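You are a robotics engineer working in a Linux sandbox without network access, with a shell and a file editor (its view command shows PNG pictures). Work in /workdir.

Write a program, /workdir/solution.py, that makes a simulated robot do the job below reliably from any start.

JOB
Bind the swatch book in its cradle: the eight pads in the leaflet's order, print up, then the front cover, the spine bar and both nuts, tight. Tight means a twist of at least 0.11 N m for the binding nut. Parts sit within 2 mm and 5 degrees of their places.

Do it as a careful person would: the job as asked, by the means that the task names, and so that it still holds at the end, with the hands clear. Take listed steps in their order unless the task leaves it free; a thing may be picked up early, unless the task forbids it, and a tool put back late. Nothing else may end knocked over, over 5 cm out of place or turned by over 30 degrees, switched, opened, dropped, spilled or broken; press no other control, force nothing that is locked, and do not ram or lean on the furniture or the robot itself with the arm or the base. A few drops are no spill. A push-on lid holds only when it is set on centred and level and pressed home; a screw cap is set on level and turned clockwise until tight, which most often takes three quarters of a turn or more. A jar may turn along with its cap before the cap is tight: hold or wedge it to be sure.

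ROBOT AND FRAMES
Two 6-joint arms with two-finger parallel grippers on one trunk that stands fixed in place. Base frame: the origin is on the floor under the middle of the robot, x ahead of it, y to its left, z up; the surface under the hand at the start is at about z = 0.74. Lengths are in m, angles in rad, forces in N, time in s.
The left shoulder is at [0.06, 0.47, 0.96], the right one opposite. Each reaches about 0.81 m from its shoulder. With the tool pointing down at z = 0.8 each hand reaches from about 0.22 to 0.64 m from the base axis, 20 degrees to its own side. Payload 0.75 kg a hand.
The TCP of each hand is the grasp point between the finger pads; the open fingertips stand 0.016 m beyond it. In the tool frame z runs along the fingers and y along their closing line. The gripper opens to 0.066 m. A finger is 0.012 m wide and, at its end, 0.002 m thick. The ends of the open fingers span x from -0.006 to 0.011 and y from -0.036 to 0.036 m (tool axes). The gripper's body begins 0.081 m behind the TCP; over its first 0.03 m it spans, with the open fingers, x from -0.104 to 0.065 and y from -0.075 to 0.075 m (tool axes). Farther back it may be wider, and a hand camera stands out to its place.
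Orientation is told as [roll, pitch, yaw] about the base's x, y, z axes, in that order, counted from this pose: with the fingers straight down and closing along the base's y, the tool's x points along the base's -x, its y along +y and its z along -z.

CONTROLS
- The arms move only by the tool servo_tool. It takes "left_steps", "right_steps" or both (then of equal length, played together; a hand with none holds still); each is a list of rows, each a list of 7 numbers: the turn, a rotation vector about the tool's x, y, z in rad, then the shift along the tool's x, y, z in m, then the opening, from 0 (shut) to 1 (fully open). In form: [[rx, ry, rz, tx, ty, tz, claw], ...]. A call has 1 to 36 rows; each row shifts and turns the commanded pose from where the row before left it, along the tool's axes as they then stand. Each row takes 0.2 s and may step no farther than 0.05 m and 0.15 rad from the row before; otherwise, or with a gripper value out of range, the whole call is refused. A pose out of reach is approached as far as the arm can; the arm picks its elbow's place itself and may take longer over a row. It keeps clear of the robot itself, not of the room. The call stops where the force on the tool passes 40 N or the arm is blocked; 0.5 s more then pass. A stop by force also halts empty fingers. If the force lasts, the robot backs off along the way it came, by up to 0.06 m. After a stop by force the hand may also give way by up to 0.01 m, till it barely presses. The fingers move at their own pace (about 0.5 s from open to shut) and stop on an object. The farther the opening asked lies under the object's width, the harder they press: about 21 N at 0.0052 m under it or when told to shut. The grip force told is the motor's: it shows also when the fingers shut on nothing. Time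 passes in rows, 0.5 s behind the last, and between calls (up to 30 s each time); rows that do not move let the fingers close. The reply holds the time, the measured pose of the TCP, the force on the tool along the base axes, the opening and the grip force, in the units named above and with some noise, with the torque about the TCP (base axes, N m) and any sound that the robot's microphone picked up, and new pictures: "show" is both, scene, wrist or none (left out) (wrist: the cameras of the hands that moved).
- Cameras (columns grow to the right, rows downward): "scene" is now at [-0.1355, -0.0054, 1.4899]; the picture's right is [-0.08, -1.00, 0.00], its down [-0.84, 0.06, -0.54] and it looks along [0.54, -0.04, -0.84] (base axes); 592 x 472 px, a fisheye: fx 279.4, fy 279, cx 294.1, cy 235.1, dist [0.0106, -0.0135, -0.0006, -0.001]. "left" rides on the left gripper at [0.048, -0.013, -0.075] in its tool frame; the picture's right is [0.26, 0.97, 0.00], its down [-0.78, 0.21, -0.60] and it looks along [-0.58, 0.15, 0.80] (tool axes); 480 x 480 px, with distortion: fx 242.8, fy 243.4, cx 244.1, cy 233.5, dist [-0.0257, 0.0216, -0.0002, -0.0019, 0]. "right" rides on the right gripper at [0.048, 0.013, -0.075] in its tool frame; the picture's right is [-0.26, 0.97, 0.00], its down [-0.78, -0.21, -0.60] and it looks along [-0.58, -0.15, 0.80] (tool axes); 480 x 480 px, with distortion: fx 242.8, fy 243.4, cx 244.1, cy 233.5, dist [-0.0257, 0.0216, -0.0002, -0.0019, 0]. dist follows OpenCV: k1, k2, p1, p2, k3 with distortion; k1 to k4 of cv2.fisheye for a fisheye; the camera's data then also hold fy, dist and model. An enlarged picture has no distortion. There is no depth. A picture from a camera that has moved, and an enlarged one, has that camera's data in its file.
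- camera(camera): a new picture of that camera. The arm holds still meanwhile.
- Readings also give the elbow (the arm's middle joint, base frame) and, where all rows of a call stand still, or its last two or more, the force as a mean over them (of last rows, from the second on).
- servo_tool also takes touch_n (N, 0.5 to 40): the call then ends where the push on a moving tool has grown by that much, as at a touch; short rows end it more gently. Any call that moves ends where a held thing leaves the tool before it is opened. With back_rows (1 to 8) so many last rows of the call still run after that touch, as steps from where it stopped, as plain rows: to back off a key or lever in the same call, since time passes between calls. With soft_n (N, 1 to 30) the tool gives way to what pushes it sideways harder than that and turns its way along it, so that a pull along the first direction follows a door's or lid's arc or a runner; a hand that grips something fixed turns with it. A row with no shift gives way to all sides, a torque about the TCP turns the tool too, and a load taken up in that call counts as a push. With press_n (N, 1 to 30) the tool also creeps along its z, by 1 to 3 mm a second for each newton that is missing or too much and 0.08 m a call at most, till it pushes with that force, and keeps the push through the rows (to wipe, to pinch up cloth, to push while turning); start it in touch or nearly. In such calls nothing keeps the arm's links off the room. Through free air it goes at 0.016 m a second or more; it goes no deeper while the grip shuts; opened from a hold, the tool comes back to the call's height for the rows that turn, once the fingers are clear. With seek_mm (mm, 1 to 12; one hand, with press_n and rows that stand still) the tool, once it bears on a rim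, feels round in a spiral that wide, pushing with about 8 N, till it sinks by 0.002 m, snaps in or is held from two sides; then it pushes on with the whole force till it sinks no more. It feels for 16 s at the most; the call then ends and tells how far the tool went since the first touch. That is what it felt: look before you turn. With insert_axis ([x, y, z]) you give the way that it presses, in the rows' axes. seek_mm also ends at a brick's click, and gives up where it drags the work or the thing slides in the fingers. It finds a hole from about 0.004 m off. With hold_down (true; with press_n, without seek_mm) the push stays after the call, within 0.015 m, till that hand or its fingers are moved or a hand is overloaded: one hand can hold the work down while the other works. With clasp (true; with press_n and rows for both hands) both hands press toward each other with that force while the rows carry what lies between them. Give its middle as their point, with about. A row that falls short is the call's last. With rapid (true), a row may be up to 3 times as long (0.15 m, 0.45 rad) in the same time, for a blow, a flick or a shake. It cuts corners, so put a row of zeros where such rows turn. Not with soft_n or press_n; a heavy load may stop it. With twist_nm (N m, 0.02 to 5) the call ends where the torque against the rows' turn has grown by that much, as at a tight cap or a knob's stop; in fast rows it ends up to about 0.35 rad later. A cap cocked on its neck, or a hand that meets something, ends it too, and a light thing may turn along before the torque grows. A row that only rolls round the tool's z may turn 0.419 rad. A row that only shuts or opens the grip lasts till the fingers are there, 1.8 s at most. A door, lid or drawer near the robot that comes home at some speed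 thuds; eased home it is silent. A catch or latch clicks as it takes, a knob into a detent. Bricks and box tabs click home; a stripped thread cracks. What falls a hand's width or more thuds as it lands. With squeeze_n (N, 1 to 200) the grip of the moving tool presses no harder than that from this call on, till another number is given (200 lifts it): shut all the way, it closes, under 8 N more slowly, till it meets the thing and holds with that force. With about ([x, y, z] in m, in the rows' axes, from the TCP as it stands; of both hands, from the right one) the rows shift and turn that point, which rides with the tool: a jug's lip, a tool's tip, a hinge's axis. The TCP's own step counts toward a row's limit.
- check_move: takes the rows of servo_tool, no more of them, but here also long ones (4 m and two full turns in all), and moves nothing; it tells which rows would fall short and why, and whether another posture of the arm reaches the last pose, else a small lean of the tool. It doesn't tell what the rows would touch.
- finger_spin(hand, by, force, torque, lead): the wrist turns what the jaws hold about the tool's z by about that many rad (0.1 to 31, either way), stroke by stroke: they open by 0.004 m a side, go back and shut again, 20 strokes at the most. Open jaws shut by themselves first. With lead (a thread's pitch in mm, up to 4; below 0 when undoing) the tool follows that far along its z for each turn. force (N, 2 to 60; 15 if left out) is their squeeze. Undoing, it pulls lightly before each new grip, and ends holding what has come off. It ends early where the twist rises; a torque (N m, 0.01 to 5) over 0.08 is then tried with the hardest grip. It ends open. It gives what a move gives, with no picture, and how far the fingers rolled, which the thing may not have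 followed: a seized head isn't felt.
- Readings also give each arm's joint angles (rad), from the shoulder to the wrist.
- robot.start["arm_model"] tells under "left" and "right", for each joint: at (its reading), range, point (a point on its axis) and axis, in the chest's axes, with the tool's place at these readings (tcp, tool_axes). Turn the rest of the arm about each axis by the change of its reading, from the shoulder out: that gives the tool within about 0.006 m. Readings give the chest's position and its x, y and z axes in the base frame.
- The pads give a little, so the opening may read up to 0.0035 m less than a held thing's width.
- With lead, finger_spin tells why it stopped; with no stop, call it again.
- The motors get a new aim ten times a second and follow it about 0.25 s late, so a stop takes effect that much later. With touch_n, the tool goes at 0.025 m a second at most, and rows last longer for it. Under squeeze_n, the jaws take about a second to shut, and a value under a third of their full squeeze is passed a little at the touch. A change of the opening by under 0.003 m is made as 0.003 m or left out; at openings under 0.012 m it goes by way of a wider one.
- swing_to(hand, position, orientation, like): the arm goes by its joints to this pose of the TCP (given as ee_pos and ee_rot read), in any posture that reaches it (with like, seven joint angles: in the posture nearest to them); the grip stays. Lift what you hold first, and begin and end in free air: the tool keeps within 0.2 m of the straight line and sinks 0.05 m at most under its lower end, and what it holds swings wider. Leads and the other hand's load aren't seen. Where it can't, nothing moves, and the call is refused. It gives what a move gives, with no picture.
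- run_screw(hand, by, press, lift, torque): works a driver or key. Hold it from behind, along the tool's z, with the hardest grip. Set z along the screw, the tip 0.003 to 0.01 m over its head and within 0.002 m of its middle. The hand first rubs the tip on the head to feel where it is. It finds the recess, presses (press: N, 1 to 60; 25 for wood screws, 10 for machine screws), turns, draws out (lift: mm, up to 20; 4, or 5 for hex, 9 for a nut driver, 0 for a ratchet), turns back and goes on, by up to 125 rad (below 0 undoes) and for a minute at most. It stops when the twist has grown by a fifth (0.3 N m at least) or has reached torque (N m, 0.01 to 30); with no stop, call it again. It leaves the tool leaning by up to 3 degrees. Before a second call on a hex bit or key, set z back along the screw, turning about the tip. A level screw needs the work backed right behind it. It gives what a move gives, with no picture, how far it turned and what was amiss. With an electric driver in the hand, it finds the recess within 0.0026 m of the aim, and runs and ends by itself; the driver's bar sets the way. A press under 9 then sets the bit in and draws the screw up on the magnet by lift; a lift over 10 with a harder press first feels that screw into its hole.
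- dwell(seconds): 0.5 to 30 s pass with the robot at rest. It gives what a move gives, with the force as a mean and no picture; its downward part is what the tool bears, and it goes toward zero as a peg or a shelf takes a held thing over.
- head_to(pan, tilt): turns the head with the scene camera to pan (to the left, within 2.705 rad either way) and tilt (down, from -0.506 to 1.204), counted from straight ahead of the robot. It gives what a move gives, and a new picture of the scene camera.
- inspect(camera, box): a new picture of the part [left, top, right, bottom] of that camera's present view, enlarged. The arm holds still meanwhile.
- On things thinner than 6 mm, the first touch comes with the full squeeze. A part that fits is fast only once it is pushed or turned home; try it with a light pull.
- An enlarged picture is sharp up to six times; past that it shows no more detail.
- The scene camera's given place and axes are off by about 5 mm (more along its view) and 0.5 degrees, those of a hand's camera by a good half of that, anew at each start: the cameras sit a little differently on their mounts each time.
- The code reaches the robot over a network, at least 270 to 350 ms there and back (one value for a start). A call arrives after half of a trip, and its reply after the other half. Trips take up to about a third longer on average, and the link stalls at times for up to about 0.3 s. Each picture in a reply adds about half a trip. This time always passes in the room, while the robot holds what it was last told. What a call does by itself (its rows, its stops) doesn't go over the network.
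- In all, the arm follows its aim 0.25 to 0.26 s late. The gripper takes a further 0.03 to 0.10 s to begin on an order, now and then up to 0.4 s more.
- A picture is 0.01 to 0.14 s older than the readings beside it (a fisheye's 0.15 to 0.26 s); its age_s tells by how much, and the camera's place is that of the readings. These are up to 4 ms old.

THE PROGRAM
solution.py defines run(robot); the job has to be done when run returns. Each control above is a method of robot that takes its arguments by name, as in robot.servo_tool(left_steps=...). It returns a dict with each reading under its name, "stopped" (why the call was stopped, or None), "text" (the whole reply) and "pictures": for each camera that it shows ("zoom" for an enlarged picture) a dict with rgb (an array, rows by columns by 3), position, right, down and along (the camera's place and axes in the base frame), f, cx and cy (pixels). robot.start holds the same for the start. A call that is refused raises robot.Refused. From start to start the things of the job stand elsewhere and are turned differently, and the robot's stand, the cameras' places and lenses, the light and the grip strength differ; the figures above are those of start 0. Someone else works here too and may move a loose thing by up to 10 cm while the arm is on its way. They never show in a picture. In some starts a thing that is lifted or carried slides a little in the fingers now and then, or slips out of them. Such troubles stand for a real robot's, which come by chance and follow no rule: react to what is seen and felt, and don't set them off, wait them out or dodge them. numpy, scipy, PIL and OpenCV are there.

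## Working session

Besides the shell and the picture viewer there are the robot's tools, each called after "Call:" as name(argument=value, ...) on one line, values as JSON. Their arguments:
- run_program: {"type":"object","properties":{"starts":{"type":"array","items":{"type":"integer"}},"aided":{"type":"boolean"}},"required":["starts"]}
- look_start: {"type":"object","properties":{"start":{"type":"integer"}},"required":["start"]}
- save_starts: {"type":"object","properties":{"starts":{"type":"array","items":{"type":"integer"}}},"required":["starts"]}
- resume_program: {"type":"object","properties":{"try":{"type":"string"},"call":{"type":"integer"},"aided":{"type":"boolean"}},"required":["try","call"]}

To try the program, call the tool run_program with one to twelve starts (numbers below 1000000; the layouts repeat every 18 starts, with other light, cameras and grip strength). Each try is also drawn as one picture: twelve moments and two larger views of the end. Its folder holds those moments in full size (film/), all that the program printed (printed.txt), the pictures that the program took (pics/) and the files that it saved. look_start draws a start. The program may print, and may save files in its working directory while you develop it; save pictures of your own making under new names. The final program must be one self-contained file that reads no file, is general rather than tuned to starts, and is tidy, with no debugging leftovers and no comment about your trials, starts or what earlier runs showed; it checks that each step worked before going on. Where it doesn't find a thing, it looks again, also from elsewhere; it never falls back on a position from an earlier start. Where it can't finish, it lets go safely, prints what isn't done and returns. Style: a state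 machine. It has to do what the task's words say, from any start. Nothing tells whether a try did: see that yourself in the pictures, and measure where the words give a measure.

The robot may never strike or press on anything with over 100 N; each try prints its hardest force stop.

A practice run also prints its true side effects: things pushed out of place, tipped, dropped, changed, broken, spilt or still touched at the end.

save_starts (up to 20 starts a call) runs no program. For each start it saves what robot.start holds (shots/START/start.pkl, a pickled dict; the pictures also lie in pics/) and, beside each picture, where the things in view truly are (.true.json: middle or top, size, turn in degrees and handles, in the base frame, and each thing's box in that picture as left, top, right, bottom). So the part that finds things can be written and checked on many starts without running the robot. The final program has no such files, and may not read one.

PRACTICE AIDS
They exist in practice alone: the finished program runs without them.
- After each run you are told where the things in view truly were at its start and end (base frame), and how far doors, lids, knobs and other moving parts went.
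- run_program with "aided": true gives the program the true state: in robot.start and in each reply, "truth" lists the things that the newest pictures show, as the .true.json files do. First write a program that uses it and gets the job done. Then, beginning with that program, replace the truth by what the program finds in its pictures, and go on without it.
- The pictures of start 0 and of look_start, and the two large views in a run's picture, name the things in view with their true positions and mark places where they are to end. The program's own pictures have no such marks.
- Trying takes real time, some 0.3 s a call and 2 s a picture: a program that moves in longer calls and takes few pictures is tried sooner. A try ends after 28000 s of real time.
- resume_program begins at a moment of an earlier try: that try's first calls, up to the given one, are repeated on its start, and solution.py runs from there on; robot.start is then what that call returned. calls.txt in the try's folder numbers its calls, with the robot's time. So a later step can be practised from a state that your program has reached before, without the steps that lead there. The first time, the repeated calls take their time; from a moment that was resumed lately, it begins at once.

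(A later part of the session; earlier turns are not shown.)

```bash
cd /workdir && cat src/g_job.py | sed -n 1,330p
```

```text
# ---------------------------------------------------------------- the job

NUTS = {"first nut": -POST_X, "second nut": POST_X, "first nut again": -POST_X}
PITCH = 0.0008


def shape_of(name):
    return NUT if name in NUTS else {"cover": COVER, "bar": BAR, "back": BACK}.get(name, PAD)


def distance(A, B):
    return np.linalg.norm((A - B)[:2, 3])


def on_rail(shape, M):
    return tilt_of(M) < 0.06 and abs(M[2, 3] - shape.thickness - RAIL_Z) < 0.005


class Binder:
    """The state machine. Each state does one step, checks it and returns the next state."""

    TRIES = 8

    def __init__(self, robot):
        self.robot = robot
        self.arms = [Arm(robot, "left"), Arm(robot, "right")]
        self.head = Head(robot)
        self.todo = ["pads", "cover", "bar", *NUTS]
        self.parts, self.nuts, self.rails, self.misses = {}, [], [], []
        self.stacked, self.top, self.troubles, self.turns = 0.0, BACK, 0, 0.0
        self.arm = self.placer = self.seer = self.origin = self.drawn = self.tipped = None
        self.calibrated = self.on_post = False

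    @property
    def shape(self):
        return self.tipped or shape_of(self.todo[0])

    def use(self, arm):
        """Makes an arm the working one, with the other out of its way."""
        for other in self.arms:
            if other is not arm:
                other.park()
        self.arm = arm

    def missed(self, M):
        """How often the present part wasn't got at a place."""
        return sum(distance(M, N) < 0.01 for N in self.misses)

    def done(self):
        self.parts.pop(self.todo.pop(0), None)
        self.on_post = self.todo == ["first nut again"]
        self.troubles, self.misses, self.turns = 0, [], self.turns * self.on_post
        return self.choose

    # -- looking

    def find(self):
        """Updates where the parts lie from the head's pictures; gives the names of those that are needed now and not seen."""
        if self.todo[0] == "pads":
            self.todo[:1] = self.head.read_order() or ["pads"]
        if self.todo[0] == "pads":
            return ["leaflet"]
        self.head.survey()
        return self.update_nuts() if self.todo[0] in NUTS else self.update_plates()

    def update_plates(self):
        found = find_plates(self.head.plan, self.head.views)
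        plates = [name for name in self.todo if name not in (*NUTS, "rest")] + ["back"] * (self.top is BACK)
        if not self.head.levelled and all(name in found for name in plates):
            found = self.head.level([name for name in plates if shape_of(name) is PAD], found)
        for poses in found.values():
            poses.sort(key=lambda M: self.missed(M) // 2)
        needed = plates[:1] if self.calibrated else plates
        for name in needed:
            if self.head.levelled and name != "back" and (name not in found or self.missed(found[name][0])):
                stray = find_stray(self.head.plan, self.head.views, shape_of(name), name)
                found.update({} if stray is None else {name: [stray]})
        self.parts.update({name: found[name][0] for name in plates if name in found})
        return [name for name in needed if name not in found]

    def update_nuts(self):
        self.nuts = []
        for shape, M in find_nuts(self.head.plan, self.head.views, self.ground()):
            posts = [x for x in NUTS.values()
                     if self.head.aside(M[:3, 3], apply(self.parts["back"], [x, POST_Y, POST_HEIGHT + 0.006])) < 0.014]
            self.on_post |= NUTS[self.todo[0]] in posts
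            self.nuts += [] if posts else [(shape, M)]
        return [] if self.nuts or self.on_post else ["nut"]

    def survey(self):
        self.use(None)
        self.tipped = None
        if self.head.whole is None or len(self.misses) > 1:
            self.head.turn()
        for _ in Head.AIMS:
            missing = self.find()
            note("survey", missing, {k: np.round(M[:3, 3], 3).tolist() for k, M in self.parts.items()}, [(s.tilt, M[:3, 3] * 1e3) for s, M in self.nuts]); keep("plan", self.head.plan.image if self.head.plan else np.zeros((9, 9, 3)))  #DEV
            truth_all(self)  #DEV
            if not missing:
                return self.choose if self.calibrated else self.calibrate
            self.head.turn()
        raise Trouble("not found: " + ", ".join(missing))

    def sight(self, arm):
        """Finds a hand's camera from the parts in its picture, and refits the arm's errors."""
        view = arm.look()
        guesses = [self.head.plan.locate(view, np.repeat([0.012, 0.045], 3) * (0.5 if arm.sightings else 1))[0], view.pose]
        best = 0, None, None
        for view.pose in guesses:
            names = [name for name, M in self.parts.items() if name != "back" and 0.03 < (inverse(view.pose) @ M)[2, 3] < 0.35
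                     and view.shows(view.project(apply(M, shape_of(name).face))).mean() > 0.4]
            for reach in (18, 8) if names else ():
                fit = Fit([(view, shape_of(name), lambda x, M=self.parts[name]: inverse(view.pose @ small(x)) @ M) for name in names],
                          np.repeat([0.015, 0.08], 3), reach)
                view.pose = view.pose @ small(fit.x)
            support = [fit.support(k, (RIM,)) for k in range(len(names))]
            if sum(support) > best[0] and np.median(support) > 0.6:
                best = sum(support), view.pose, fit.information
        note("sight", arm.hand, best[0], None if best[1] is None else gap(arm.tool @ arm.mount, best[1]) * 1e3)  #DEV
        if best[1] is not None:
            arm.sightings.append((arm.q.copy(), *best[1:]))
            arm.refit()

    def calibrate(self):
        """Lets both hands look at the parts from several sides, to learn where they truly are."""
        before = dict(self.parts)
        for arm in self.arms:
            self.use(arm)
            arm.sightings, arm.errors = [], 0 * arm.errors
            own = sorted((M[:3, 3] for name, M in self.parts.items() if shape_of(name) is PAD), key=lambda p: arm.inward * p[1])[:4]
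            near, far = min(own, key=lambda p: p[0]), max(own, key=lambda p: p[0])
            middle, book = self.parts["bar"][:3, 3], self.parts["back"][:3, 3]
            looks = [((near + far) / 2, 0.13, 0.0, 0.6), (near, 0.1, 0.4, 0.4), (0.3 * near + 0.7 * far, 0.09, -0.6, 0.7),
                     (middle - [0.02, 0.04 * arm.inward, 0], 0.1, 0.0, 0.65), ((book + middle) / 2 - 0.08 * arm.inward * EY, 0.12, -0.5, 0.8),
                     ((near + far) / 2, 0.1, -1.2, 0.6)]
            for point, height, turn, lean in looks:
                arm.travel(frame(leaning(arm.inward * (np.pi / 2 + turn), lean), point + height * EZ))
                arm.mounted = arm.mounted or arm.measure_mount()
                if arm.mounted:
                    self.sight(arm)
            note(arm.hand, "errors", arm.errors * 1e3)  #DEV
        self.use(None)
        missing = self.find()
        note("moved", missing, {k: np.round(gap(M, self.parts[k])[[0, 1, 5]] * 1e3, 1).tolist() for k, M in before.items() if distance(M, self.parts[k]) > 0.001}); keep("plan", self.head.plan.image)  #DEV
        if missing or any(distance(M, self.parts[name]) > 0.004 for name, M in before.items() if name != "back"):
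            raise Trouble("things were moved while the hands looked at them")
        if any(len(arm.sightings) < 4 for arm in self.arms):
            raise Trouble("a hand's camera doesn't show the parts")
        self.calibrated, self.troubles = True, 0
        return self.choose

    def see(self, arm, shape, M, spread, reach, tag, least=0.65):
        """A part's pose by a hand's picture, looked for around M with a spread along and about its axes; None if it isn't there."""
        view, spread = arm.look(), np.array(spread)
        for other in self.arms:
            if other is not arm and other.held is not None:
                Fingers(other.width).hide(view, inverse(view.pose) @ other.tool)
        steps = [2 * sign * np.eye(6)[k] * spread for k in (1, 0, 4, 5, 2, 3) if spread[k] > 0.001 for sign in (1, -1)]
        best = 0.0, None
        for step in [np.zeros(6)] + steps:
            N, fit = fit_part([view], shape, M @ small(step), spread, reach)
            share = 0.5 if shape is NUT else 0.25
            grade = (1 - share) * fit.support(0, (RIM,)) + share * fit.support(0, (HOLE,))
            if grade > best[0] + 0.02:
                best = grade, N
            if grade > 0.84:
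                break
        note(tag, arm.hand, gap(M, best[1] if best[1] is not None else M) * 1e3, best[0], "*" if step.any() else "", None if tag != "above" or best[1] is None else face_colour(view, shape, inverse(view.pose) @ best[1])); snap(tag, view, (shape, best[1] if best[1] is not None else M))  #DEV
        return best[1] if best[0] > least else None

    def see_held(self, reach=8):
        """Finds how the part lies in the working hand."""
        arm, shape = self.arm, self.shape
        spread = [0.002, 0.002, 0.0002, 0.005, 0.005, 1e-5] if shape is NUT else [0.003, 0.003, 0.003, 0.05, 0.05, 0.03]
        M = self.see(arm, shape, arm.tool @ arm.held, spread, reach, "held", 0.5 if shape is NUT else 0.65)
        if M is None or abs(arm.width - shape.width) > 0.005:
            raise Trouble(f"the {self.todo[0]} has left its place in the fingers")
        arm.held = inverse(arm.tool) @ M

    def seat(self, shape, height):
        """A plate's pose on the posts with its underside at a height over the back cover."""
        return self.parts["back"] @ shift(0, POST_Y - shape.hole_y, height + shape.thickness)

    def see_book(self, arm, top, stacked, places=(-POST_X, POST_X)):
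        """Finds the top of a stack and the posts at some places as this arm sees them; True if all of them are there."""
        view, book = arm.look(), self.parts["back"]
        eye, tips = inverse(view.pose), shift(sum(places), POST_Y, POST_HEIGHT)
        for x in {-POST_X, POST_X} - set(places):
            view.cover(apply(eye @ book @ shift(x, POST_Y, stacked + NUT.thickness), np.vstack([NUT.hull, NUT.hull + 0.005 * EZ])), 3)
        if arm.held is not None:
            view.cover(apply(eye @ arm.tool @ arm.held, self.shape.hull), 3)
        layers = [(top, stacked)] + [(BarredCover(), stacked - BAR.thickness)] * (top is BAR)
        loose = [np.array([0.0006, 0.0006, 0.001, 0.02, 0.01, 0.009]) * {BACK: 0.01, BAR: 0.6}.get(top, 1)] * len(layers)

        def place(x):
            return book @ tips @ small(x[:6]) @ inverse(tips)

        def lying(x, k):
            shape, height = layers[k]
            return place(x) @ shift(0, POST_Y - shape.hole_y, height) @ small(x[6 * k + 6:6 * k + 12])

        fit = Fit([(view, Posts(stacked, [post]), lambda x: eye @ place(x)) for post in places]
                  + [(view, shape, lambda x, k=k: eye @ lying(x, k)) for k, (shape, _) in enumerate(layers)],
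                  np.concatenate([[0.003, 0.003, 0.002, 0.005, 0.005, 0.015], *loose]), 12)
        posts = [fit.support(k, (POST, TIP)) for k in range(len(places))]
        note("book", arm.hand, fit.x[:12] * 1e3, [fit.support(len(places) + k, (RIM,)) for k in range(len(layers))], posts)  #DEV
        snap("book", view, *[(shape, lying(fit.x, k)) for k, (shape, _) in enumerate(layers)], *[(Posts(stacked, places), place(fit.x))] * bool(places))  #DEV
        if fit.support(len(places), (RIM,)) < 0.6 or min(posts, default=1) < 0.35:
            return False
        self.parts["back"], self.seer = levelled(place(fit.x) @ tips) @ inverse(tips), arm if len(places) > 1 else None
        return True

    def viewpoint(self, arm, tool):
        """A tool pose over the book, tipped up about its camera as far as it takes to have both posts well in view."""
        eye = shift((tool @ arm.mount)[:3, 3])
        tips = apply(self.parts["back"], Posts(0.0).feet + POST_HEIGHT * EZ)
        for pitch in np.arange(0.0, 0.35, 0.03):
            M = eye @ frame(rot(pitch * unit(np.cross(tool[:3, 2], EZ)))) @ inverse(eye) @ tool
            X = apply(inverse(M @ arm.mount), tips)
            if (np.abs(X[:, :2]) < 0.72 * X[:, 2:]).all():
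                break
        return M

    def visit_book(self, arm, top, stacked, grasp):
        """Looks at the book from one place after another, near those for a grasp; True once it is seen as expected."""
        self.use(arm)
        arm.claw = 1.0
        for along, aside, up in ((0.0, 0.0, 0.035), (0.01, -0.012, 0.045), (-0.01, 0.008, 0.028)):
            arm.travel(self.viewpoint(arm, self.seat(PAD, POST_HEIGHT + up) @ shift(along, aside, 0) @ grasp), 0.85)
            if self.see_book(arm, top, stacked):
                return True
        return False

    def ground(self, nuts=(), plates=()):
        """What is known to stand on the table, with nuts whose tops are at some poses and some plates that still lie on their rails."""
        boxes = [(M, 0.022, 0.022) for M in nuts] + [(self.parts[name], shape_of(name).length, shape_of(name).width) for name in plates]
        for M in self.rails + [self.parts[name] @ shift(0, 0, -shape_of(name).thickness) for name in plates]:
            boxes += [(M, RAIL.length, RAIL.width), (M @ shift(0, 0, REST_Z - RAIL_Z), 0.12, RAIL_PITCH)]
        if "back" in self.parts:
            book = self.parts["back"]
            boxes += [(book @ shift(0, 0, 0.005), 0.18, 0.08), (book @ shift(0, 0, self.stacked - 0.003 * (self.top is BAR)), 0.15, 0.052)]
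            boxes += [(book @ shift(x, POST_Y, POST_HEIGHT), 0.004, 0.004) for x in (-POST_X, POST_X) if plates]
        return Ground(TABLE_Z, boxes)

    # -- taking and leaving

    def take(self, arm, shape, M, grasp):
        """Comes down on a part that lies at about M, and grips it."""
        nut = isinstance(shape, Nut)
        fallen = self.placer is None and not nut
        if nut:
            far, near = ([side, side, 0.0002, 0.003, 0.003, shape.swivel] for side in (0.005, 0.002))
        else:
            far = [0.006, 0.006, 0.005, 0.08, 0.04, 0.04] if fallen else [0.005, 0.005, 0.003, 0.015, 0.015, 0.04]
            near = [0.003, 0.003, 0.002, 0.015, 0.015, 0.02]
        arm.claw = arm.claw_for(shape, 0.008)
        arm.travel(shift(0, 0, 0.027) @ M @ grasp)
        N = self.see(arm, shape, M, far, 16, "above")
        if N is not None:
            arm.hover(shift(0, 0, 0.011 if nut else 0.009) @ N @ grasp @ TOE, TOE, (0.0015, 0.003, 0.02, 0.05) if nut else (0.002, 0.004, 0.025, 0.02))
            N = self.see(arm, shape, N, near, 8, "down")
        if N is None:
            self.misses.append(M)
            raise Trouble(f"the {self.todo[0]} isn't where it was")
        if not arm.sink(TOE, (N @ grasp @ TOE)[2, 3]) and fallen:
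            arm.rise(-0.005)  # so that the fingertip stays on the ground while the slanted jaws shut
        note("at grasp", gap(N @ grasp, arm.tool) * 1e3)  #DEV
        arm.fingers(0.0, 5, squeeze_n=200 if nut else 14)
        note("width", arm.width); fallen and snap("gripped", arm.look(), (shape, N))  #DEV
        if abs(arm.width - shape.width) > 0.005:
            self.misses.append(M)
            raise Trouble(f"the {self.todo[0]} isn't in the fingers")
        arm.held = inverse(arm.tool) @ N

    @staticmethod
    def release(arm, rise=0.035):
        arm.fingers(min(1.0, (arm.width + 0.014) / arm.FULL_WIDTH))
        arm.held = None
        arm.rise(rise)

    def put_down(self, goal):
        """Sets the part in the working hand down with its top at a pose."""
        arm = self.arm
        arm.travel(shift(0, 0, 0.02) @ goal @ inverse(arm.held))
        arm.hover(shift(0, 0, 0.006) @ goal, arm.held, (0.0015, 0.003, 0.03, 0.04))
        arm.sink(arm.held, goal[2, 3] - 0.001, 0.004)
        self.release(arm)

    def choose(self):
        if SHORT[0]: shorten(self)  #DEV
        if not self.todo:
            return self.finish
        if self.todo[0] in NUTS:
            return self.screw if self.on_post else self.choose_nut
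        return self.return_rest if self.todo[0] == "rest" else self.choose_plate

    def pick(self):
        self.use(self.picker)
        self.take(self.arm, self.shape, self.origin, self.grasp)
        if self.shape in (PAD, COVER) and on_rail(self.shape, self.origin) and all(distance(M, self.origin) > 0.06 for M in self.rails):
            self.rails.append(levelled(self.origin) @ shift(0, 0, -self.shape.thickness))
        self.arm.rise(0.035)
        if not self.tipped:
            self.see_held(16)
        if self.placer is None:
            return self.relay
        return self.set_nut if self.shape is NUT else self.thread if self.placer is self.arm else self.hand_over

    def relay(self):
        """Puts the part on an emptied rail, to take it anew from there."""
        self.put_down(self.placing)
        self.misses, self.troubles = [], self.troubles + 1
        return self.survey if self.troubles < self.TRIES else self.give_up

    # -- plates

    def choose_plate(self):
        """Settles which arm picks the next plate and which one threads it, and how they grip it."""
        shape, self.origin = self.shape, self.parts[self.todo[0]]
        if self.rails and (self.missed(self.origin) or not on_rail(shape, self.origin)):
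            return self.choose_stray
        seats = [self.seat(shape, height + 0.003) for height in (self.stacked, POST_HEIGHT)]
        room = max(0.0, self.origin[2, 3] - shape.thickness - REST_Z - 0.001)
        plans = []
        for arm, other in (self.arms, self.arms[::-1]):
            cost, grasp = best_grasp(arm, shape, [self.origin] + seats, min(room, 0.006))
            plans.append((cost, arm, grasp, arm, grasp))
            if cost > 5:
```

```bash
cd /workdir && cat src/g_job.py | sed -n 330,640p
```

```text
            if cost > 5:
                (first, picking), (second, placing) = best_grasp(arm, shape, [self.origin], room, 0.05), best_grasp(other, shape, seats, 0.006)
                plans.append((first + second + 4 + 50 * (first > 9), arm, picking, other, placing))
        cost, self.picker, self.grasp, self.placer, self.placing = min(plans, key=lambda p: p[0])
        if cost > 50 and shape is PAD and self.drawn is None and self.free_rail() is not None:
            return self.draw_rest
        if np.isinf(cost):
            raise Trouble(f"the {self.todo[0]} is out of reach")
        if self.seer is not self.placer and not self.visit_book(self.placer, self.top, self.stacked, self.placing):
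            raise Trouble("the book isn't as it was")
        return self.pick

    def choose_stray(self):
        """Settles how a plate that has fallen gets back on an emptied rail."""
        shape, others = self.shape, [name for name in self.todo[1:] if name in self.parts]
        places = [M @ shift(0, 0, shape.thickness) @ flat(0, 0, 0, turn) for M in self.rails for turn in (0, np.pi)[:1 + (shape is BAR)]]
        plans = [(*stray_grasp(arm, shape, self.origin, places, self.ground(plates=others)), arm) for arm in self.arms]
        cost, self.grasp, self.placing, self.picker = min(plans, key=lambda p: p[0])
        self.placer = self.seer = None
        if np.isinf(cost):
            raise Trouble(f"the {self.todo[0]} has fallen out of reach")
        note("stray plan", cost, self.picker.hand, (self.grasp @ TOE)[:3, 3] * 1e3, np.degrees(np.arcsin([self.grasp[0, 2], self.grasp[2, 1]])), self.placing[:3, 3] * 1e3)  #DEV
        return self.pick

    def free_rail(self):
        """An emptied rail in the same row as the next pad, nearer to the robot; None if there is none."""
        way = -np.sign(self.origin[0, 1]) * self.origin[:3, 1]
        rails = (shift(k * RAIL_PITCH * way - PAD.thickness * EZ) @ self.origin for k in (2, 3, 1))
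        return next((R for R in rails if all(distance(R, M) > 0.05 for M in self.parts.values())
                     and any(distance(R, M) < 0.11 for M in self.rails)), None)

    def slide_rest(self, arm, rail, way):
        """Grips a rest by an emptied rail and slides it over the table."""
        self.use(arm)
        _, grasp = best_grasp(arm, RAIL, [rail, shift(way) @ rail], 0.004)
        if grasp is None:
            raise Trouble("the rest is out of reach")
        arm.claw = arm.claw_for(RAIL, 0.013)
        arm.travel(shift(0, 0, 0.025) @ rail @ grasp)
        arm.hover(shift(0, 0, 0.012) @ rail @ grasp @ TOE, TOE, (0.003, 0.004, 0.03, 0.02))
        reached = arm.sink(TOE, (rail @ grasp @ TOE)[2, 3])
        snap("rail", arm.look(), (RAIL, rail))  #DEV
        if reached:
            arm.fingers(0.0, 5, squeeze_n=14)
        note("rail", reached, arm.width)  #DEV
        if not reached or abs(arm.width - RAIL.width) > 0.005:
            raise Trouble("the rest's rail isn't in the fingers")
        start = arm.tool
        arm.glide(shift(way) @ start, 0.005, free=False)
        moved = shift((arm.tool - start)[:3, 3] * [1, 1, 0])
        note("slid", way * 1e3, gap(start, arm.tool) * 1e3, moved[:3, 3] * 1e3, arm.force)  #DEV
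        self.release(arm)
        self.rails = [moved @ M if abs((inverse(rail) @ M)[0, 3]) < 0.02 else M for M in self.rails]
        return moved @ rail

    def draw_rest(self):
        """Draws a rest nearer along its row, as far as it takes to reach the next pad."""
        arm = min(self.arms, key=lambda a: np.linalg.norm(self.origin[:3, 3] - a.chain.shoulder))
        rail = self.free_rail()
        ways = [length * unit((rail - self.origin)[:3, 3] * [1, 1, 0]) for length in np.arange(0.04, 0.13, 0.01)]
        way = next((w for w in ways if best_grasp(arm, PAD, [shift(w) @ self.origin], 0.011, 0.05)[0] < 3.5), ways[-1])
        self.drawn = arm, self.slide_rest(arm, rail, way), -way
        self.todo.insert(1, "rest")
        return self.survey

    def return_rest(self):
        self.slide_rest(*self.drawn)
        self.drawn = None
        self.done()
        return self.survey

    def hand_over(self):
        """Holds the plate out between the arms, and lets the other hand take it by its free end."""
        giver, taker, ground = self.arm, self.placer, Ground(RAIL_Z + PAD.thickness)
        places = [flat(x, y, 0.805, yaw_of(self.parts["back"])) for x in (0.34, 0.38, 0.42) for y in (-0.05, 0.0, 0.05)]
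        place = min(places, key=lambda M: strain(giver, M @ inverse(giver.held), ground) + strain(taker, M @ self.placing, ground)
                    + np.hypot(M[0, 3] - 0.4, M[1, 3]))
        giver.travel(place @ inverse(giver.held))
        self.see_held()
        self.take(taker, self.shape, giver.tool @ giver.held, self.placing)
        self.release(giver)
        self.use(taker)
        self.see_held(16)
        return self.thread

    def lower(self, goal):
        """Lowers the plate from a pose of its holes over the posts till the fingers are just over the stack; False if it doesn't get there."""
        arm, shape, floor = self.arm, self.shape, self.parts["back"][2, 3]
        entered = floor + POST_HEIGHT - 0.004
        sunk = arm.sink(arm.held @ shape.underside, entered, 0.005) or arm.dip(arm.held @ shape.underside, entered, 0.012) < entered + 0.001
        self.see_held(12)
        if not sunk or apply(arm.tool @ arm.held, shape.holes)[:, 2].max() - shape.thickness > entered + 0.0025:
            return False
        toes = apply(inverse(arm.held), [Fingers(arm.width).corners(Fingers.TOE, side) for side in (1, -1)])
        low = floor + max(self.stacked, 0.004) + max(0.0, -shape.thickness - toes[:, 2].min()) + 0.001
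        arm.sink(arm.held @ shape.underside, low, over=goal[:3, 3])
        note("released", ((arm.tool @ arm.held @ shape.underside)[2, 3] - floor - self.stacked) * 1e3, (low - floor - self.stacked) * 1e3)  #DEV
        return (arm.tool @ arm.held @ shape.underside)[2, 3] < max(low + 0.005, entered - 0.004)

    def thread(self):
        """Brings the plate's holes over the posts, lowers it onto the stack and lets go. Later tries aim a little farther, nearer or aside."""
        arm, shape = self.arm, self.shape
        ahead, tips = np.sign(arm.held[2, 0]), self.parts["back"][2, 3] + POST_HEIGHT
        for along, aside in ((0, 0), (0, 0), (1, 0), (0, 1), (0, -1), (-1, 0)):
            goal = self.seat(shape, POST_HEIGHT + 0.003) @ shape.underside @ flat(0.0014 * along * ahead, 0.0007 * aside, 0, 0.01 * aside * ahead)
            arm.travel(shift(0, 0, 0.011) @ goal @ inverse(arm.held @ shape.underside), 0.87)
            self.see_held(12)
            arm.hover(goal, arm.held @ shape.underside, (0.0006, 0.002, 0.02, 0.006))
            snap("hover", arm.look(), (shape, arm.tool @ arm.held), (Posts(0.05), self.parts["back"]))  #DEV
            if self.lower(goal) or not arm.lift(arm.held @ shape.underside, tips + 0.008):
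                self.release(arm, tips + 0.03 - arm.tool[2, 3])
                return self.check_plate
        raise Trouble(f"the {self.todo[0]} doesn't go on the posts")

    def check_plate(self):
        """Sees that the plate has gone down on the stack."""
        stacked = self.stacked + self.shape.thickness
        if not self.visit_book(self.arm, self.shape, stacked, self.placing):
            raise Trouble(f"the {self.todo[0]} doesn't lie on the book")
        self.stacked, self.top = stacked, self.shape
        self.done()
        return self.survey if self.todo[0] in NUTS else self.choose

    # -- nuts

    def post(self, height):
        return apply(self.parts["back"], [NUTS[self.todo[0]], POST_Y, height])

    def obstacles(self):
        """The ground with the loose nuts and the other post's."""
        return self.ground([M for _, M in self.nuts] + [self.parts["back"] @ shift(-NUTS[self.todo[0]], POST_Y, POST_HEIGHT + 0.006)])

    def middle_rail(self):
        """Where a nut's top is when it stands on the emptied rail that both arms reach best."""
        return min((M[:3, 3] for M in self.rails), key=lambda p: np.hypot(p[0] - 0.35, p[1])) + NUT.thickness * EZ

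    def choose_nut(self):
        """Settles which arm takes a nut to the next post; where none reaches both, the nut goes by way of an emptied rail."""
        if not self.nuts:
            return self.survey
        self.nuts.sort(key=lambda n: (self.missed(n[1]) // 2, n[0].tilt > 0))
        shape, nut = self.nuts.pop(0)
        if shape.tilt:
            self.tipped, self.origin = shape, nut
            return self.choose_tipped
        ground, rail, plans = self.obstacles(), self.middle_rail(), []
        depth = 0.01 if nut[2, 3] < RAIL_Z else 0.0075
        for arm in self.arms:
            for lean in np.radians([25, 33, 38, 42, 45]):
                cost, origin = best_azimuth(arm, nut[:3, 3], nut_grasp(lean), ground)
                cost += ((lean - 0.58) / 0.2) ** 2
                for placer, point, extra in ((arm, self.post(POST_HEIGHT + 0.009), 0), (None, rail, 12)):
                    if np.isfinite(cost) and (placer or distance(nut, shift(rail)) > 0.02):
                        more, goal = best_azimuth(arm, point, nut_grasp(lean), ground)
                        plans.append((cost + more + extra, arm, origin, nut_grasp(lean, depth), placer, goal))
        cost, self.picker, self.origin, self.grasp, self.placer, self.placing = min(plans, key=lambda p: p[0], default=[np.inf] * 6)
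        if np.isinf(cost):
            self.misses += [nut, nut]
            raise Trouble("the nut is out of reach")
        note("nut plan", cost, self.picker.hand, bool(self.placer), np.degrees([np.arccos(-self.grasp[2, 2]), yaw_of(self.origin), yaw_of(self.placing)]))  #DEV
        return self.pick

    def choose_tipped(self):
        """Settles how a nut that has tipped over is turned toward upright."""
        plans = [(*righting_grasp(arm, self.tipped, self.origin, self.middle_rail(), self.obstacles()), arm) for arm in self.arms]
        cost, self.origin, self.grasp, self.placing, self.picker = min(plans, key=lambda p: p[0])
        self.placer = None
        if np.isinf(cost):
            self.misses += [self.origin] * 2
            raise Trouble("the nut has fallen out of reach")
        note("tipped plan", cost, self.picker.hand, np.degrees([self.tipped.tilt, np.arcsin(self.grasp[0, 2]), yaw_of(self.origin), tilt_of(self.placing)]))  #DEV
        return self.pick

    def see_post(self):
        return self.see_book(self.arm, self.top, self.stacked, [NUTS[self.todo[0]]])

    def feel_tip(self):
        """Sets the nut on the cover beside its post; gives the height at which it would rest on the post's tip."""
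        arm = self.arm

        def over_cover(height):
            spot = [0.7 * NUTS[self.todo[0]], -0.011, self.stacked - BAR.thickness + height]
            return flat(*apply(self.parts["back"], spot), yaw_of(self.placing))

        arm.travel(over_cover(0.025) @ inverse(arm.held @ NUT.underside), 0.87)
        self.see_held(10)
        self.see_post()
        arm.hover(over_cover(0.01), arm.held @ NUT.underside, (0.002, 0.003, 0.02, 0.05))
        error = arm.dip(arm.held @ NUT.underside, over_cover(-0.009)[2, 3]) - over_cover(0.0)[2, 3]
        note("touch", error * 1e3); snap("touch", arm.look(), (NUT, arm.tool @ arm.held))  #DEV
        arm.rise(0.025)
        if abs(error) > 0.0075:
            raise Trouble("the book isn't as high as it should be")
        return self.post(POST_HEIGHT + error)[2]

    def set_nut(self):
        """Presses the nut over the post's tip, down to the thread, and lets go.

        A picture tells the way to the tip better than its distance, so the tip is taken where that way meets the felt height."""
        arm, tip = self.arm, self.feel_tip()
        for back, along, aside in ((0.03, 0, 0), (0.034, 0, 0), (0.026, 1, 0), (0.03, -1, 0), (0.034, 0, 1), (0.03, 0, -1)):
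            goal = flat(*self.post(0.0)[:2], tip, yaw_of(self.placing))
            arm.travel(goal @ shift(-back, 0, 0.014) @ inverse(arm.held @ NUT.underside), 0.85)
            self.see_held(10)
            if not self.see_post():
                continue
            point, eye = arm.held @ NUT.underside, (arm.tool @ arm.mount)[:3, 3]
            way = self.post(POST_HEIGHT) - eye
            goal[:2, 3] = (eye + way * (tip + arm.GIVE - eye[2]) / way[2])[:2]
            arm.glide(goal @ shift(0, 0, 0.014) @ inverse(point))
            arm.hover(shift(-0.008 * arm.dip_line(point)[0]) @ goal @ shift(0.0012 * along, 0.0012 * aside, 0.001), point, (0.0005, 0.0015, 0.02, 0.05))
            depth = tip - arm.dip(point, tip - 0.007)
            if depth < -0.0015 or 0.001 < depth < 0.0025:
                note("TRIAL at first", depth * 1e3)  #DEV
                depth = tip - arm.dip(point, tip - 0.007, 0.012)
            note("TRIAL", arm.hand, depth * 1e3, gap(goal, arm.tool @ point)[:3] * 1e3, (self.post(POST_HEIGHT)[2] - tip) * 1e3); snap("sunk", arm.look(), (NUT, arm.tool @ arm.held))  #DEV
            if depth > 0.0018 or not arm.lift(point, tip + 0.012, tip - 0.0018):
                self.release(arm, 0.03)
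                self.on_post = True
                return self.screw
        raise Trouble("the nut doesn't go on the post")

    def centre(self, winder, end, top):
        """Sees the nut from one end of the stroke and moves that end onto it."""
        M = self.see(self.arm, NUT, flat(*winder.spots[end, :2], top, 0), [0.002, 0.002, 0.0002, 0.01, 0.01, 1e-5], 12, "nut")
        if M is not None:
            winder.spots[end, :2] = M[:2, 3]
        return M is not None

    def screw(self):
        """Turns the nut down, stroke by stroke, until it twists back hard."""
        if SKIP[0]: self.todo[:] = self.todo[:2 if self.todo[0] == "first nut" else 1]; return self.done()  #DEV
        point, ground = self.post(self.stacked + 0.0025), self.obstacles()
        cost, lean, azimuths, arm = min(((*best_stroke(arm, point, ground), arm) for arm in self.arms), key=lambda p: p[0] + 2 * (p[3] is not self.arm))
        if np.isinf(cost):
            raise Trouble("the post is out of reach")
        note("stroke plan", arm.hand, cost, np.degrees([lean, *azimuths]))  #DEV
        self.use(arm)
        arm.claw = Winder.OPEN
        arm.travel(Winder(arm, point, lean, azimuths).pose(0, 0.025 * EZ), 0.87)
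        self.see_book(arm, self.top, self.stacked, [])
        winder = Winder(arm, self.post(self.stacked + 0.0025), lean, azimuths)
        top, seen = self.post(self.stacked + NUT.thickness + max(0.0, 0.0047 - PITCH * self.turns))[2], []
        for lift in (0.018, 0.009, 0.004, 0.001, 0.0, 0.0, 0.0):
            for end in (1, 0):
                winder.practise(end, lift)
                if lift > 0.005:
                    seen.append(self.centre(winder, end, top))
            if lift > 0.005 and not any(seen):
                self.on_post = False
                raise Trouble("the nut isn't on its post")
        limit = self.turns + 10
        while not winder.tight:
            if self.turns > limit:
                raise Trouble("the nut doesn't get tight")
            for _ in range(4):
                if winder.practise(0, gain=0.4):
                    break
                winder.practise(1)
            winder.stroke(loose=self.turns < 3)
            self.turns += np.ptp(azimuths) / (2 * np.pi)
            truth_note(self, winder)  #DEV
        arm.fingers(Winder.OPEN)
        arm.rise(0.03)
        return self.done()

    # -- ending

    def recover(self):
        """Puts back what a hand still holds, frees both hands and looks again."""
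        self.seer = None
        for arm in sorted(self.arms, key=lambda a: a is self.arm):
            if arm.held is not None:
                arm.fingers(arm.claw)
            if arm is self.arm and arm.held is not None and arm.width > 0.008:
                arm.rise(max(0.01, BACK_Z + POST_HEIGHT + 0.035 - arm.tool[2, 3]))
                places = [self.origin] + [M @ shift(0, 0, self.shape.thickness) for M in self.rails if self.todo[0] not in NUTS]
                self.put_down(min(places, key=lambda M: strain(arm, M @ inverse(arm.held), Ground(TABLE_Z)) + 3 * (M is not self.origin)))
            elif not arm.parked:
                self.release(arm, 0.02)
        return self.survey

    def finish(self):
        self.use(None)
        print("The book is bound.")

    def give_up(self):
        for step in (self.recover, lambda: self.use(None)):
            try:
                step()
            except Exception as trouble:
                print("While letting go:", trouble)
        print("Not done:", ", ".join(self.todo))

    def run(self, state=None):
        state = state or self.survey
        while state:
            checkpoint(self, state)  #DEV
            try:
                state = state()
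            except Exception as trouble:
                print(f"In {state.__name__}: {trouble}")
                if not isinstance(trouble, Trouble): import traceback; note(traceback.format_exc())  #DEV
                note("TROUBLE", trouble); trouble_picture(self)  #DEV
                self.troubles += 1
                state = self.recover if self.troubles < self.TRIES else self.give_up
```

```bash
cd /workdir && cat src/f_grasp.py devhooks.py m0.py m1.py m4.py m5.py
```

```text
# ---------------------------------------------------------------- choosing grasps

TOE = shift(Fingers.TOE)
UNDERSIDE = np.array([[x, side * y, z] for side in (1, -1) for x, y, z in (
    (-0.103, 0.021, -0.095), (-0.07, 0.021, -0.085), (-0.045, 0.02, -0.075), (-0.03, 0.075, -0.081), (0.066, 0.03, -0.06))])
OPEN_FINGERS = np.array([[x, side * y, z] for side in (1, -1) for x, y, z in ((0.0, 0.02, 0.015), (-0.006, 0.024, 0.0), (0.01, 0.02, 0.015))])


class Ground:
    """How high things stand on the table: boxes given by the pose of their top face, their length and their width."""

    def __init__(self, level, boxes=()):
        self.level, self.boxes = level, [(inverse(levelled(M)), np.array([length, width]) / 2, M[2, 3]) for M, length, width in boxes]

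    def under(self, points, near=0.0):
        height = np.full(len(points), self.level)
        for back, half, top in self.boxes:
            height = np.where((np.abs(apply(back, points)[:, :2]) < half + near).all(1), np.maximum(height, top), height)
        return height

    def clearance(self, points, near):
        return (points[:, 2] - self.under(points, near)).min()


def plate_grasp(shape, end, offset, lean, side, room):
    """The tool's pose in a plate's axes, gripping its long edges with the fingers pointing along end * x.

    offset is from the middle toward the hand, side tips the wrist toward -y, and room is what is free under the plate."""
    R = leaning(0 if end > 0 else np.pi, lean, end * side)
    drop = (shape.width * np.cos(side) + shape.thickness * abs(np.sin(side))) * abs(np.sin(side))
    depth = min(max(0.0035, shape.thickness + 0.002 - drop / 2), shape.thickness + room - drop - 0.0005)
    if depth < min(0.003, 0.8 * shape.thickness):
        return None
    down = unit(R[2, 1] * R[:, 1] - EZ)
    toe = np.array([-end * offset, 0, -shape.thickness / 2]) + down * (depth - shape.thickness / 2 + drop / 2) / np.cos(side)
    return frame(R, toe) @ inverse(TOE)


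def nut_grasp(lean, depth=0.01):
    """The tool's pose in a nut's axes; x is the way the fingers lean."""
    return frame(leaning(0, lean), -depth * EZ) @ inverse(TOE)


def strain(arm, tool, ground):
    """A cost for a tool pose: how near it is to the arm's limits, and its housing to the things on the table."""
    clear = ground.clearance(apply(tool, UNDERSIDE), 0.012)
    if clear < 0.001:
        return np.inf
    q = arm.joints_for(tool, 0.001)
    margin = arm.margin(q)
    if margin < 0.012:
        return np.inf
    straight = max(0.0, 0.9 - q[2] + arm.chain.crook) / 0.15
    return (max(0.0, 0.09 - margin) / 0.025) ** 2 + straight ** 2 + (max(0.0, 0.02 - clear) / 0.01) ** 2


def best_grasp(arm, shape, poses, room, nearest=0.0):
    """The cost and the grasp that suit an arm best for a plate at all of these poses, no nearer to its middle than given."""
    sides = (0, 3, 6, 10, 14, 18) if shape.width < 0.03 else (0, 3, 6, 8)
    options = sorted(((side * np.sqrt(shape.width) / 0.9) ** 2 + ((offset - 0.03) / 0.022) ** 2 + ((lean - 30) / 12) ** 2, offset, lean, side)
                     for offset in shape.grips if offset >= nearest for lean in (24, 30, 35, 39, 43, 47, 52) for side in sides)
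    end = np.sign(arm.inward * poses[0][1, 0])
    toward = np.sign(poses[0][:3, 1] @ (poses[0][:3, 3] - arm.chain.shoulder))
    best, ground = (np.inf, None), Ground(RAIL_Z + PAD.thickness)
    for cost, offset, lean, side in options:
        if cost >= best[0]:
            break
        grasp = plate_grasp(shape, end, offset, np.radians(lean), np.radians(toward * side), room)
        for M in poses if grasp is not None else ():
            if cost < best[0]:
                cost += strain(arm, M @ grasp, ground)
        if grasp is not None and cost < best[0]:
            best = cost, grasp
            chosen = offset, lean, side  #DEV
    note("  grasp", arm.hand, len(poses), best[0], chosen if best[1] is not None else None)  #DEV
    return best


def crowding(tool, width, ground):
    """A cost for how deep the fingers would stick in other things, when nearly shut on a width and when open."""
    outline = np.linspace([Fingers.TOE, Fingers.TOP], [Fingers.HEEL, Fingers.BACK], 8).reshape(-1, 3)
    cost = 0.0
    for gap, allowed in ((0.002, 0.0015), (0.009, 0.004)):
        points = apply(tool, np.vstack([Fingers(width + 2 * gap).corners(outline, side) for side in (1, -1)]))
        cost += (max(0.0, -ground.clearance(points, 0.002) - allowed) / allowed) ** 2
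    return min(cost, 10 + np.sqrt(cost))


def stray_grasp(arm, shape, M, places, ground):
    """The cost, the grasp and the place that suit an arm best to take a fallen plate to one of some level places."""
    options = []
    for end, offset, lean, side, room in product((1, -1), (0.0, 0.018, *shape.grips), (12, 22, 30, 38, 44, 50), range(-24, 25, 6), (0.0, 0.04)):
        grasp = plate_grasp(shape, end, offset, np.radians(lean), np.radians(side), room)
        if grasp is not None:
            cost = (side / 6) ** 2 + ((offset - 0.03) / 0.03) ** 2 + ((lean - 30) / 15) ** 2 + (room == 0)
            options.append((cost + crowding(M @ grasp, shape.width, ground), grasp))
    best = np.inf, None, None
    for cost, grasp in sorted(options, key=lambda o: o[0]):
        if cost >= best[0]:
            break
        cost += strain(arm, M @ grasp, ground)
        for N in places if cost < best[0] else ():
            total = cost + strain(arm, N @ grasp, ground) + np.linalg.norm(M - N) + 10 * max(0.0, N[0, 3] - 0.5)
            best = min(best, (total, grasp, N), key=lambda b: b[0])
    return best


def best_azimuth(arm, point, grasp, ground):
    """The cost and the nut's axes that suit an arm best for a nut whose top is at a point."""
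    options = []
    for degrees in range(-30, 121, 5):
        M = flat(*point, arm.inward * np.radians(degrees))
        tool = M @ grasp
        crowded = sum(ground.clearance(apply(tool, OPEN_FINGERS), near) < 0 for near in (0.0, 0.004, 0.008))
        options.append((strain(arm, tool, ground) + 3 * crowded + ((degrees - 70) / 60) ** 2, M))
    return min(options, key=lambda o: o[0])


def righting_grasp(arm, shape, M, place, ground):
    """The cost, the axes, the grasp and the goal that suit an arm best to turn a tipped nut toward upright on its way to a place.

    The hand takes it leaning backward and puts it down leaning forward."""
    best = np.inf, M, None, None
    for lean, after in product(np.radians([-35, -25, -15, -5]), np.radians([38, 45])):
        left = shape.tilt + lean - after
        if -0.1 < left < 1.8:
            grasp = frame(leaning(0, lean), shape.middle[:3, 3] - 0.0036 * EZ) @ shift(-Fingers.TOP)
            turned = LyingNut(left).middle @ inverse(shape.middle)
            cost, goal = best_azimuth(arm, place, turned @ grasp, ground)
            for spin in (0.0, 0.2, -0.2) if shape.swivel > 0.1 else np.arange(0, 2 * np.pi, 0.3):
                N = M @ flat(0, 0, 0, spin)
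                total = cost + 5 * abs(left) + shape.swivel * 50 * abs(spin) + strain(arm, N @ grasp, ground) + crowding(N @ grasp, NUT.width, ground)
                best = min(best, (total, N, grasp, goal @ turned), key=lambda b: b[0])
    return best


def best_stroke(arm, point, ground):
    """The cost, the lean, and the first and last azimuth of the best clockwise swing with the fingertips at a point."""
    azimuths = np.sort(arm.inward * np.radians(np.arange(-10, 111, 2.0)))[::-1]
    best = np.inf, None, None
    for lean in np.radians([25, 33, 40, 46, 50, 54]):
        tools = [flat(*point, a) @ nut_grasp(lean, 0.0) for a in azimuths]
        costs = np.array([strain(arm, tool, ground) for tool in tools])
        rolls = np.array([arm.joints_for(tool, 0.001)[5] for tool in tools])
        for count in (24, 20, 16, 13, 11, 9, 7):
            for k in range(len(azimuths) - count):
                part = slice(k, k + count + 1)
                cost = costs[part].max() + 40 * (24 / count - 1) / 3 + ((lean - 0.58) / 0.2) ** 2
                if cost < best[0] and np.ptp(rolls[part]) < 2:
                    best = cost, lean, azimuths[[k, k + count]]
    return best


class Winder:
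    """Turns a nut on its post by swinging the leaning hand to and fro about it. End 0 is where a stroke begins.

    The fingers slip over a tight nut with a twist that rises and falls, so the twist is read thrice on the way."""

    OPEN = 0.52

    def __init__(self, arm, point, lean, azimuths):
        self.arm, self.grasp, self.azimuths = arm, nut_grasp(lean, 0.0), azimuths
        self.spots, self.leads = np.array([point, point]), np.zeros((2, 3))
        self.free_twists, self.resistance = [], 0.0

    @property
    def tight(self):
        return self.resistance > 0.25

    def pose(self, share, offset):
        weights = np.array([1 - share, share])
        return flat(*(weights @ self.spots + offset), weights @ self.azimuths) @ self.grasp

    def swing(self, end, lift):
        """Swings to one end with the fingertips lifted by so much; gives the twists on the way, about the post and against a clockwise turn."""
        arm, twists = self.arm, []
        shares = np.linspace(1 - end, end, 2 + int(np.ptp(self.azimuths) / 0.115))[1:]
        for part in np.array_split(shares, 3 if end == 1 and lift <= 0 else 1):
            if arm.follow([arm.joints_for(self.pose(share, self.leads[end] + lift * EZ)) for share in part], 0.04, free=False, squeeze_n=200):
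                raise Trouble(f"the {arm.hand} arm met something")
            twists.append((arm.moment + np.cross(arm.tool[:3, 3] - self.spots[1], arm.force))[2])
        return np.array(twists)

    def practise(self, end, lift=0.0, gain=0.7):
        """Swings with open fingers and makes up for the miss in later swings; True if they stand well."""
        self.arm.claw = self.OPEN
        twists = self.swing(end, lift)
        self.free_twists += [twists] * (len(twists) == 3)
        miss = self.spots[end] + lift * EZ - (self.arm.tool @ TOE)[:3, 3]
        self.leads[end] = np.clip(self.leads[end] + gain * np.clip(miss, -0.005, 0.005), -0.012, 0.012)
        note("  practise", end, lift, miss * 1e3, self.leads[end] * 1e3, twists)  #DEV
        return np.hypot(*miss[:2]) < 0.002 and abs(miss[2]) < 0.0015

    def stroke(self, loose):
        """Grips and turns. Unless the nut is known to be loose, sums up what the twist has beyond that of free swings and their scatter."""
        self.arm.claw = 0.0
        twists = self.swing(1, -0.001)
        if abs(self.arm.width - NUT.width) > 0.005:
            raise Trouble("the nut isn't in the fingers")
        excess = (twists - np.median(self.free_twists, axis=0)).max()
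        self.resistance = 0.0 if loose else max(0.0, self.resistance + min(excess - 0.1, 0.15))
        self.free_twists += [twists] * int(self.resistance == 0)
        note("  stroke", (self.spots[1] - (self.arm.tool @ TOE)[:3, 3]) * 1e3, twists, self.arm.width, "excess", excess, self.resistance)  #DEV


import pickle, os, time as _time
np.set_printoptions(precision=2, suppress=True, linewidth=200)
_log = [None, 0, 0, 0, _time.time()]
def note(*a):
    if _log[0] is None: _log[0] = open('log.txt', 'w')
    print('%4d' % _log[1], *[('%.4g' % x if isinstance(x, (float, np.floating)) else x) for x in a], file=_log[0], flush=True)
def keep(tag, rgb):
    os.makedirs('dev', exist_ok=True); _log[2] += 1
    cv2.imwrite('dev/%04d_%03d_%s.jpg' % (_log[1], _log[2] % 1000, tag), np.clip(rgb, 0, 255).astype(np.uint8)[..., ::-1], [cv2.IMWRITE_JPEG_QUALITY, 93])
def snap(tag, view, *items):
    im = cv2.resize(view.rgb, None, fx=2, fy=2, interpolation=cv2.INTER_CUBIC)
    for shape, W in items:
        M = inverse(view.pose) @ W; P, _, _, k = shape.edges(inverse(M)[:3, 3]); X = apply(M, P)
        for p, kk, z in zip(view.pixels(X), k, X[:, 2]):
            if z > 0.02 and np.abs(p).max() < 2000: cv2.circle(im, tuple(int(v) for v in np.round(((p + .5) * 2 - .5) * 8)), 7, [(0, 255, 0), (0, 128, 255), (255, 0, 0), (255, 0, 255), (0, 255, 255)][kk], -1, cv2.LINE_AA, 3)
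    keep(tag, im)
class Spy:
    def __init__(s, robot): s.__dict__['r'] = robot
    def __getattr__(s, n):
        a = getattr(s.r, n)
        if n in ('start', 'Refused'): return a
        def f(**k):
            _log[1] += 1
            r = a(**k); s.__dict__['last'] = r; _log[3] = r.get('time', _log[3])
            if r.get('stopped'): note('STOPPED', n, r['stopped'])
            if 'truth' in r: s.__dict__['truth'] = r['truth']
            for line in r.get('text', '').splitlines():
                if 'sound' in line.lower() or 'hear' in line.lower(): note('SOUND', line)
            return r
        return f
import io
class _P(pickle.Pickler):
    def persistent_id(s, o):
        if isinstance(o, Spy): return 'robot'
        if isinstance(o, type) and o.__module__ == Arm.__module__: return 'g:' + o.__name__
        for n in ('PAD', 'COVER', 'BAR', 'BACK', 'NUT'):
            if o is globals()[n]: return 'g:' + n
def _plain(o):
    if isinstance(o, Spy): return ('#robot',)
    for n in ('PAD', 'COVER', 'BAR', 'BACK', 'NUT'):
        if o is globals()[n]: return ('#global', n)
    if isinstance(o, LyingNut): return ('#lying', o.tilt)
    if isinstance(o, tuple): return ('#tuple', [_plain(v) for v in o])
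    if isinstance(o, dict): return {k: _plain(v) for k, v in o.items()}
    if isinstance(o, list): return [_plain(v) for v in o]
    if type(o).__name__ in ('Arm', 'Chain', 'Head', 'View', 'Plan'): return ('#obj', type(o).__name__, id(o), {k: _plain(v) for k, v in vars(o).items() if k not in ('image', 'views') or type(o).__name__ == 'Plan'})
    if callable(o): return ('#state', o.__name__)
    return o
def _back(o, robot, memo, binder):
    if isinstance(o, dict): return {k: _back(v, robot, memo, binder) for k, v in o.items()}
    if isinstance(o, list): return [_back(v, robot, memo, binder) for v in o]
    if isinstance(o, tuple) and o and isinstance(o[0], str):
        if o[0] == '#robot': return robot
        if o[0] == '#tuple': return tuple(_back(o[1], robot, memo, binder))
        if o[0] == '#lying': return LyingNut(o[1])
        if o[0] == '#global': return globals()[o[1]]
        if o[0] == '#state': return getattr(binder, o[1])
        if o[0] == '#obj':
            if o[2] not in memo:
                c = globals()[o[1]]; memo[o[2]] = c.__new__(c); memo[o[2]].__dict__.update(_back(o[3], robot, memo, binder))
            return memo[o[2]]
    return o
def checkpoint(b, state):
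    if state.__name__ != 'choose': note('==', state.__name__, b.todo[:1], 't=%.0f' % _log[3], 'real=%.0f' % (_time.time() - _log[4]))
    os.makedirs('dev', exist_ok=True); d = _plain(vars(b))
    if state.__name__ != 'calibrate': d['head'][3]['plan'] = None
    if state.__name__ == 'choose' and b.todo: return
    if isinstance(d['head'][3].get('whole'), tuple): d['head'][3]['whole'][3]['rgb'] = np.zeros(b.head.whole.rgb.shape, bool)[..., :1]
    import gzip; pickle.dump((d, state.__name__), gzip.open('dev/%04d.ckpt' % _log[1], 'wb'))
def resumed(robot, run, call):
    import gzip; d, state = pickle.load(gzip.open('/workdir/runs/%s/dev/%04d.ckpt' % (run, call))); _log[1] = call
    b = Binder.__new__(Binder); b.__dict__.update(_back(d, robot, {}, b)); b.__dict__.setdefault("tipped", None); b.nuts = [n if isinstance(n, tuple) else (LYING_NUTS[0], n) for n in b.nuts]; return b, getattr(b, {"relay_nut": "relay", "relay_plate": "relay"}.get(state, state))

def truth_note(b, winder):
    if 'truth' in b.robot.start and len(winder.free_twists) % 8 == 0:
        snap('turn', b.arm.look())
        note('   truth', [(x['name'][:5], x['centre'], x['yaw'], x.get('tilt')) for x in b.robot.truth if ('nut' in x['name'] or 'bar' in x['name'] or 'back' in x['name']) and x['centre'][2] > .78])
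def trouble_picture(b):
    if b.head.whole is not None:
        keep('trouble', b.head.zoom([0.48, 0, 0.76], 130).rgb)
SKIP = [False]
def truth_all(b):
    if 'truth' not in b.robot.start: return
    seen = b.robot.__dict__.setdefault('first', {})
    for x in b.robot.__dict__.get('truth', []):
        key = (x['name'], tuple(np.round(x['centre'], 2)))
        if key not in seen:
            seen[key] = 1; note('   truth', x['name'], x['centre'], x.get('yaw'), x.get('tilt'))
_tp = trouble_picture
def trouble_picture(b):
    _tp(b); truth_all(b)
SHORT = [False]
def shorten(b):
    for n in [t for t in b.todo if t in PAD_COLOURS]:
        b.todo.remove(n); b.rails.append(b.parts.pop(n) @ shift(0, 0, 0.0)); b.rails[-1][3, 3] = 1
        if abs(b.rails[-1][1, 3]) < 0.22 and b.rails[-1][0, 3] < 0.45: b.rails.pop()
def record(arm):
    with open('rec.txt', 'a') as f: print(arm.hand[0] == 'l' and 1 or 0, *arm.q, *arm.aim, *(arm.chain.jacobian(arm.q).T @ np.r_[arm.force, arm.moment]), file=f)
def trial_offset(b):
    r = np.random.default_rng(int(abs(b.robot.start['left_joint angles'][0] * 1e3 + b.parts['back'][0, 3] * 1e6)) + len(b.todo))
    return r.choice([0.0009, 0.0012, 0.0015]) * rot(r.uniform(0, 6.28) * EZ)[:, 0]
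def shorten(b):
    for n in [t for t in b.todo if t in PAD_COLOURS + ['bar']]:
        b.todo.remove(n); M = b.parts.pop(n)
        if n != 'bar' and (abs(M[1, 3]) > 0.22 or M[0, 3] > 0.45): b.rails.append(M)
DBG = None
ROLLM = [0.02]

def run(robot):
    Binder(Spy(robot)).run()

def run(robot):
    b,state=resumed(Spy(robot),*RESUME)
    b.run(state)

def run(robot):
    b,state=resumed(Spy(robot),*RESUME)
    n=len(b.todo); choose=Binder.choose
    Binder.choose=lambda s: None if len(s.todo)<n else choose(s)
    b.run(state)

def run(robot):
    b = Binder(Spy(robot)); b.survey(); b.calibrate()
    rng = np.random.default_rng(int(abs(robot.start['left_joint angles'][0] * 1e6)))
    for n in [t for t in b.todo if t not in NUTS]: b.todo.remove(n)
    b.use(None); b.find()
    nuts = lambda: [x for x in b.robot.truth if 'nut' in x['name']]
    b.head.zoom([0.49, -0.38, 0.76], 100)
    T = nuts(); M = b.nuts[0]; t = min(T, key=lambda x: np.hypot(*(np.array(x['centre']) - M[:3, 3])[:2]))
    off = M[:3, 3] - 0.006 * EZ - t['centre']; homes = [np.array(x['centre']) + off for x in T]
    note('off', off * 1e3)
    arm, data = b.arms[1], []
    def pack(v): return dict(rgb=v.rgb, pose=v.pose, focal=v.focal, centre=v.centre, dist=v.dist, fisheye=v.fisheye, hidden=v.hidden)
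    for k in range(5):
        b.use(None); b.find(); head = [pack(v) for v in b.head.views]
        b.head.zoom([0.49, -0.33, 0.76], 110); T = nuts(); note('truth', T)
        for j, t in enumerate(T):
            p = np.array(t['centre']) + off
            try:
                b.use(arm); arm.claw = 0.62; looks = []
                cost, N = best_azimuth(arm, p + 0.006 * EZ, 0.45, b.ground())
                if np.isinf(cost): note('out of reach'); continue
                for turn in ((-0.9, 0.0) if k else (0.0,)):
                    arm.travel(shift(0, 0, 0.03) @ N @ flat(0, 0, 0, turn) @ nut_grasp(0.45), 0.82)
                    v = arm.look(); looks.append(pack(v)); keep('look', v.rgb)
                if k: data.append(dict(truth=t, p=p, head=head, looks=looks, grey=b.head.plan.grey, rails=[])); pickle.dump(data, open('nuts.pkl', 'wb'))
                if k == 4: continue
                uv = np.stack(np.meshgrid(np.arange(480.), np.arange(480.)), -1); G = v.ground(uv, p[2] + 0.002)
                L = np.log(v.image + 10); m = (L[..., 0] - L[..., 2] > 0.6) & (np.linalg.norm((G - p)[..., :2], axis=-1) < 0.022)
                if m.sum() > 200: N[:2, 3] = np.median(G[m], axis=0)[:2]
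                N[2, 3] = p[2] + (0.006 if t['tilt'] < 20 or t['tilt'] > 160 else 0.004)
                arm.hover(shift(0, 0, 0.02) @ N @ nut_grasp(0.45) @ TOE, TOE, (0.002, 0.004, 0.03, 0.08))
                arm.sink(TOE, (N @ nut_grasp(0.45) @ TOE)[2, 3]); arm.fingers(0.0, 5, squeeze_n=200); note('width', arm.width); arm.rise(0.03)
                home = homes[j % len(homes)] + [rng.uniform(-0.03, 0.01), rng.uniform(-0.01, 0.02), rng.uniform(0.06, 0.12)]
                arm.travel(flat(*home, yaw_of(N)) @ nut_grasp(rng.uniform(0.2, 0.7)), 0.82); arm.fingers(0.62)
            except Trouble as e:
                note('trouble', e); arm.fingers(0.62)
    b.use(None)
```

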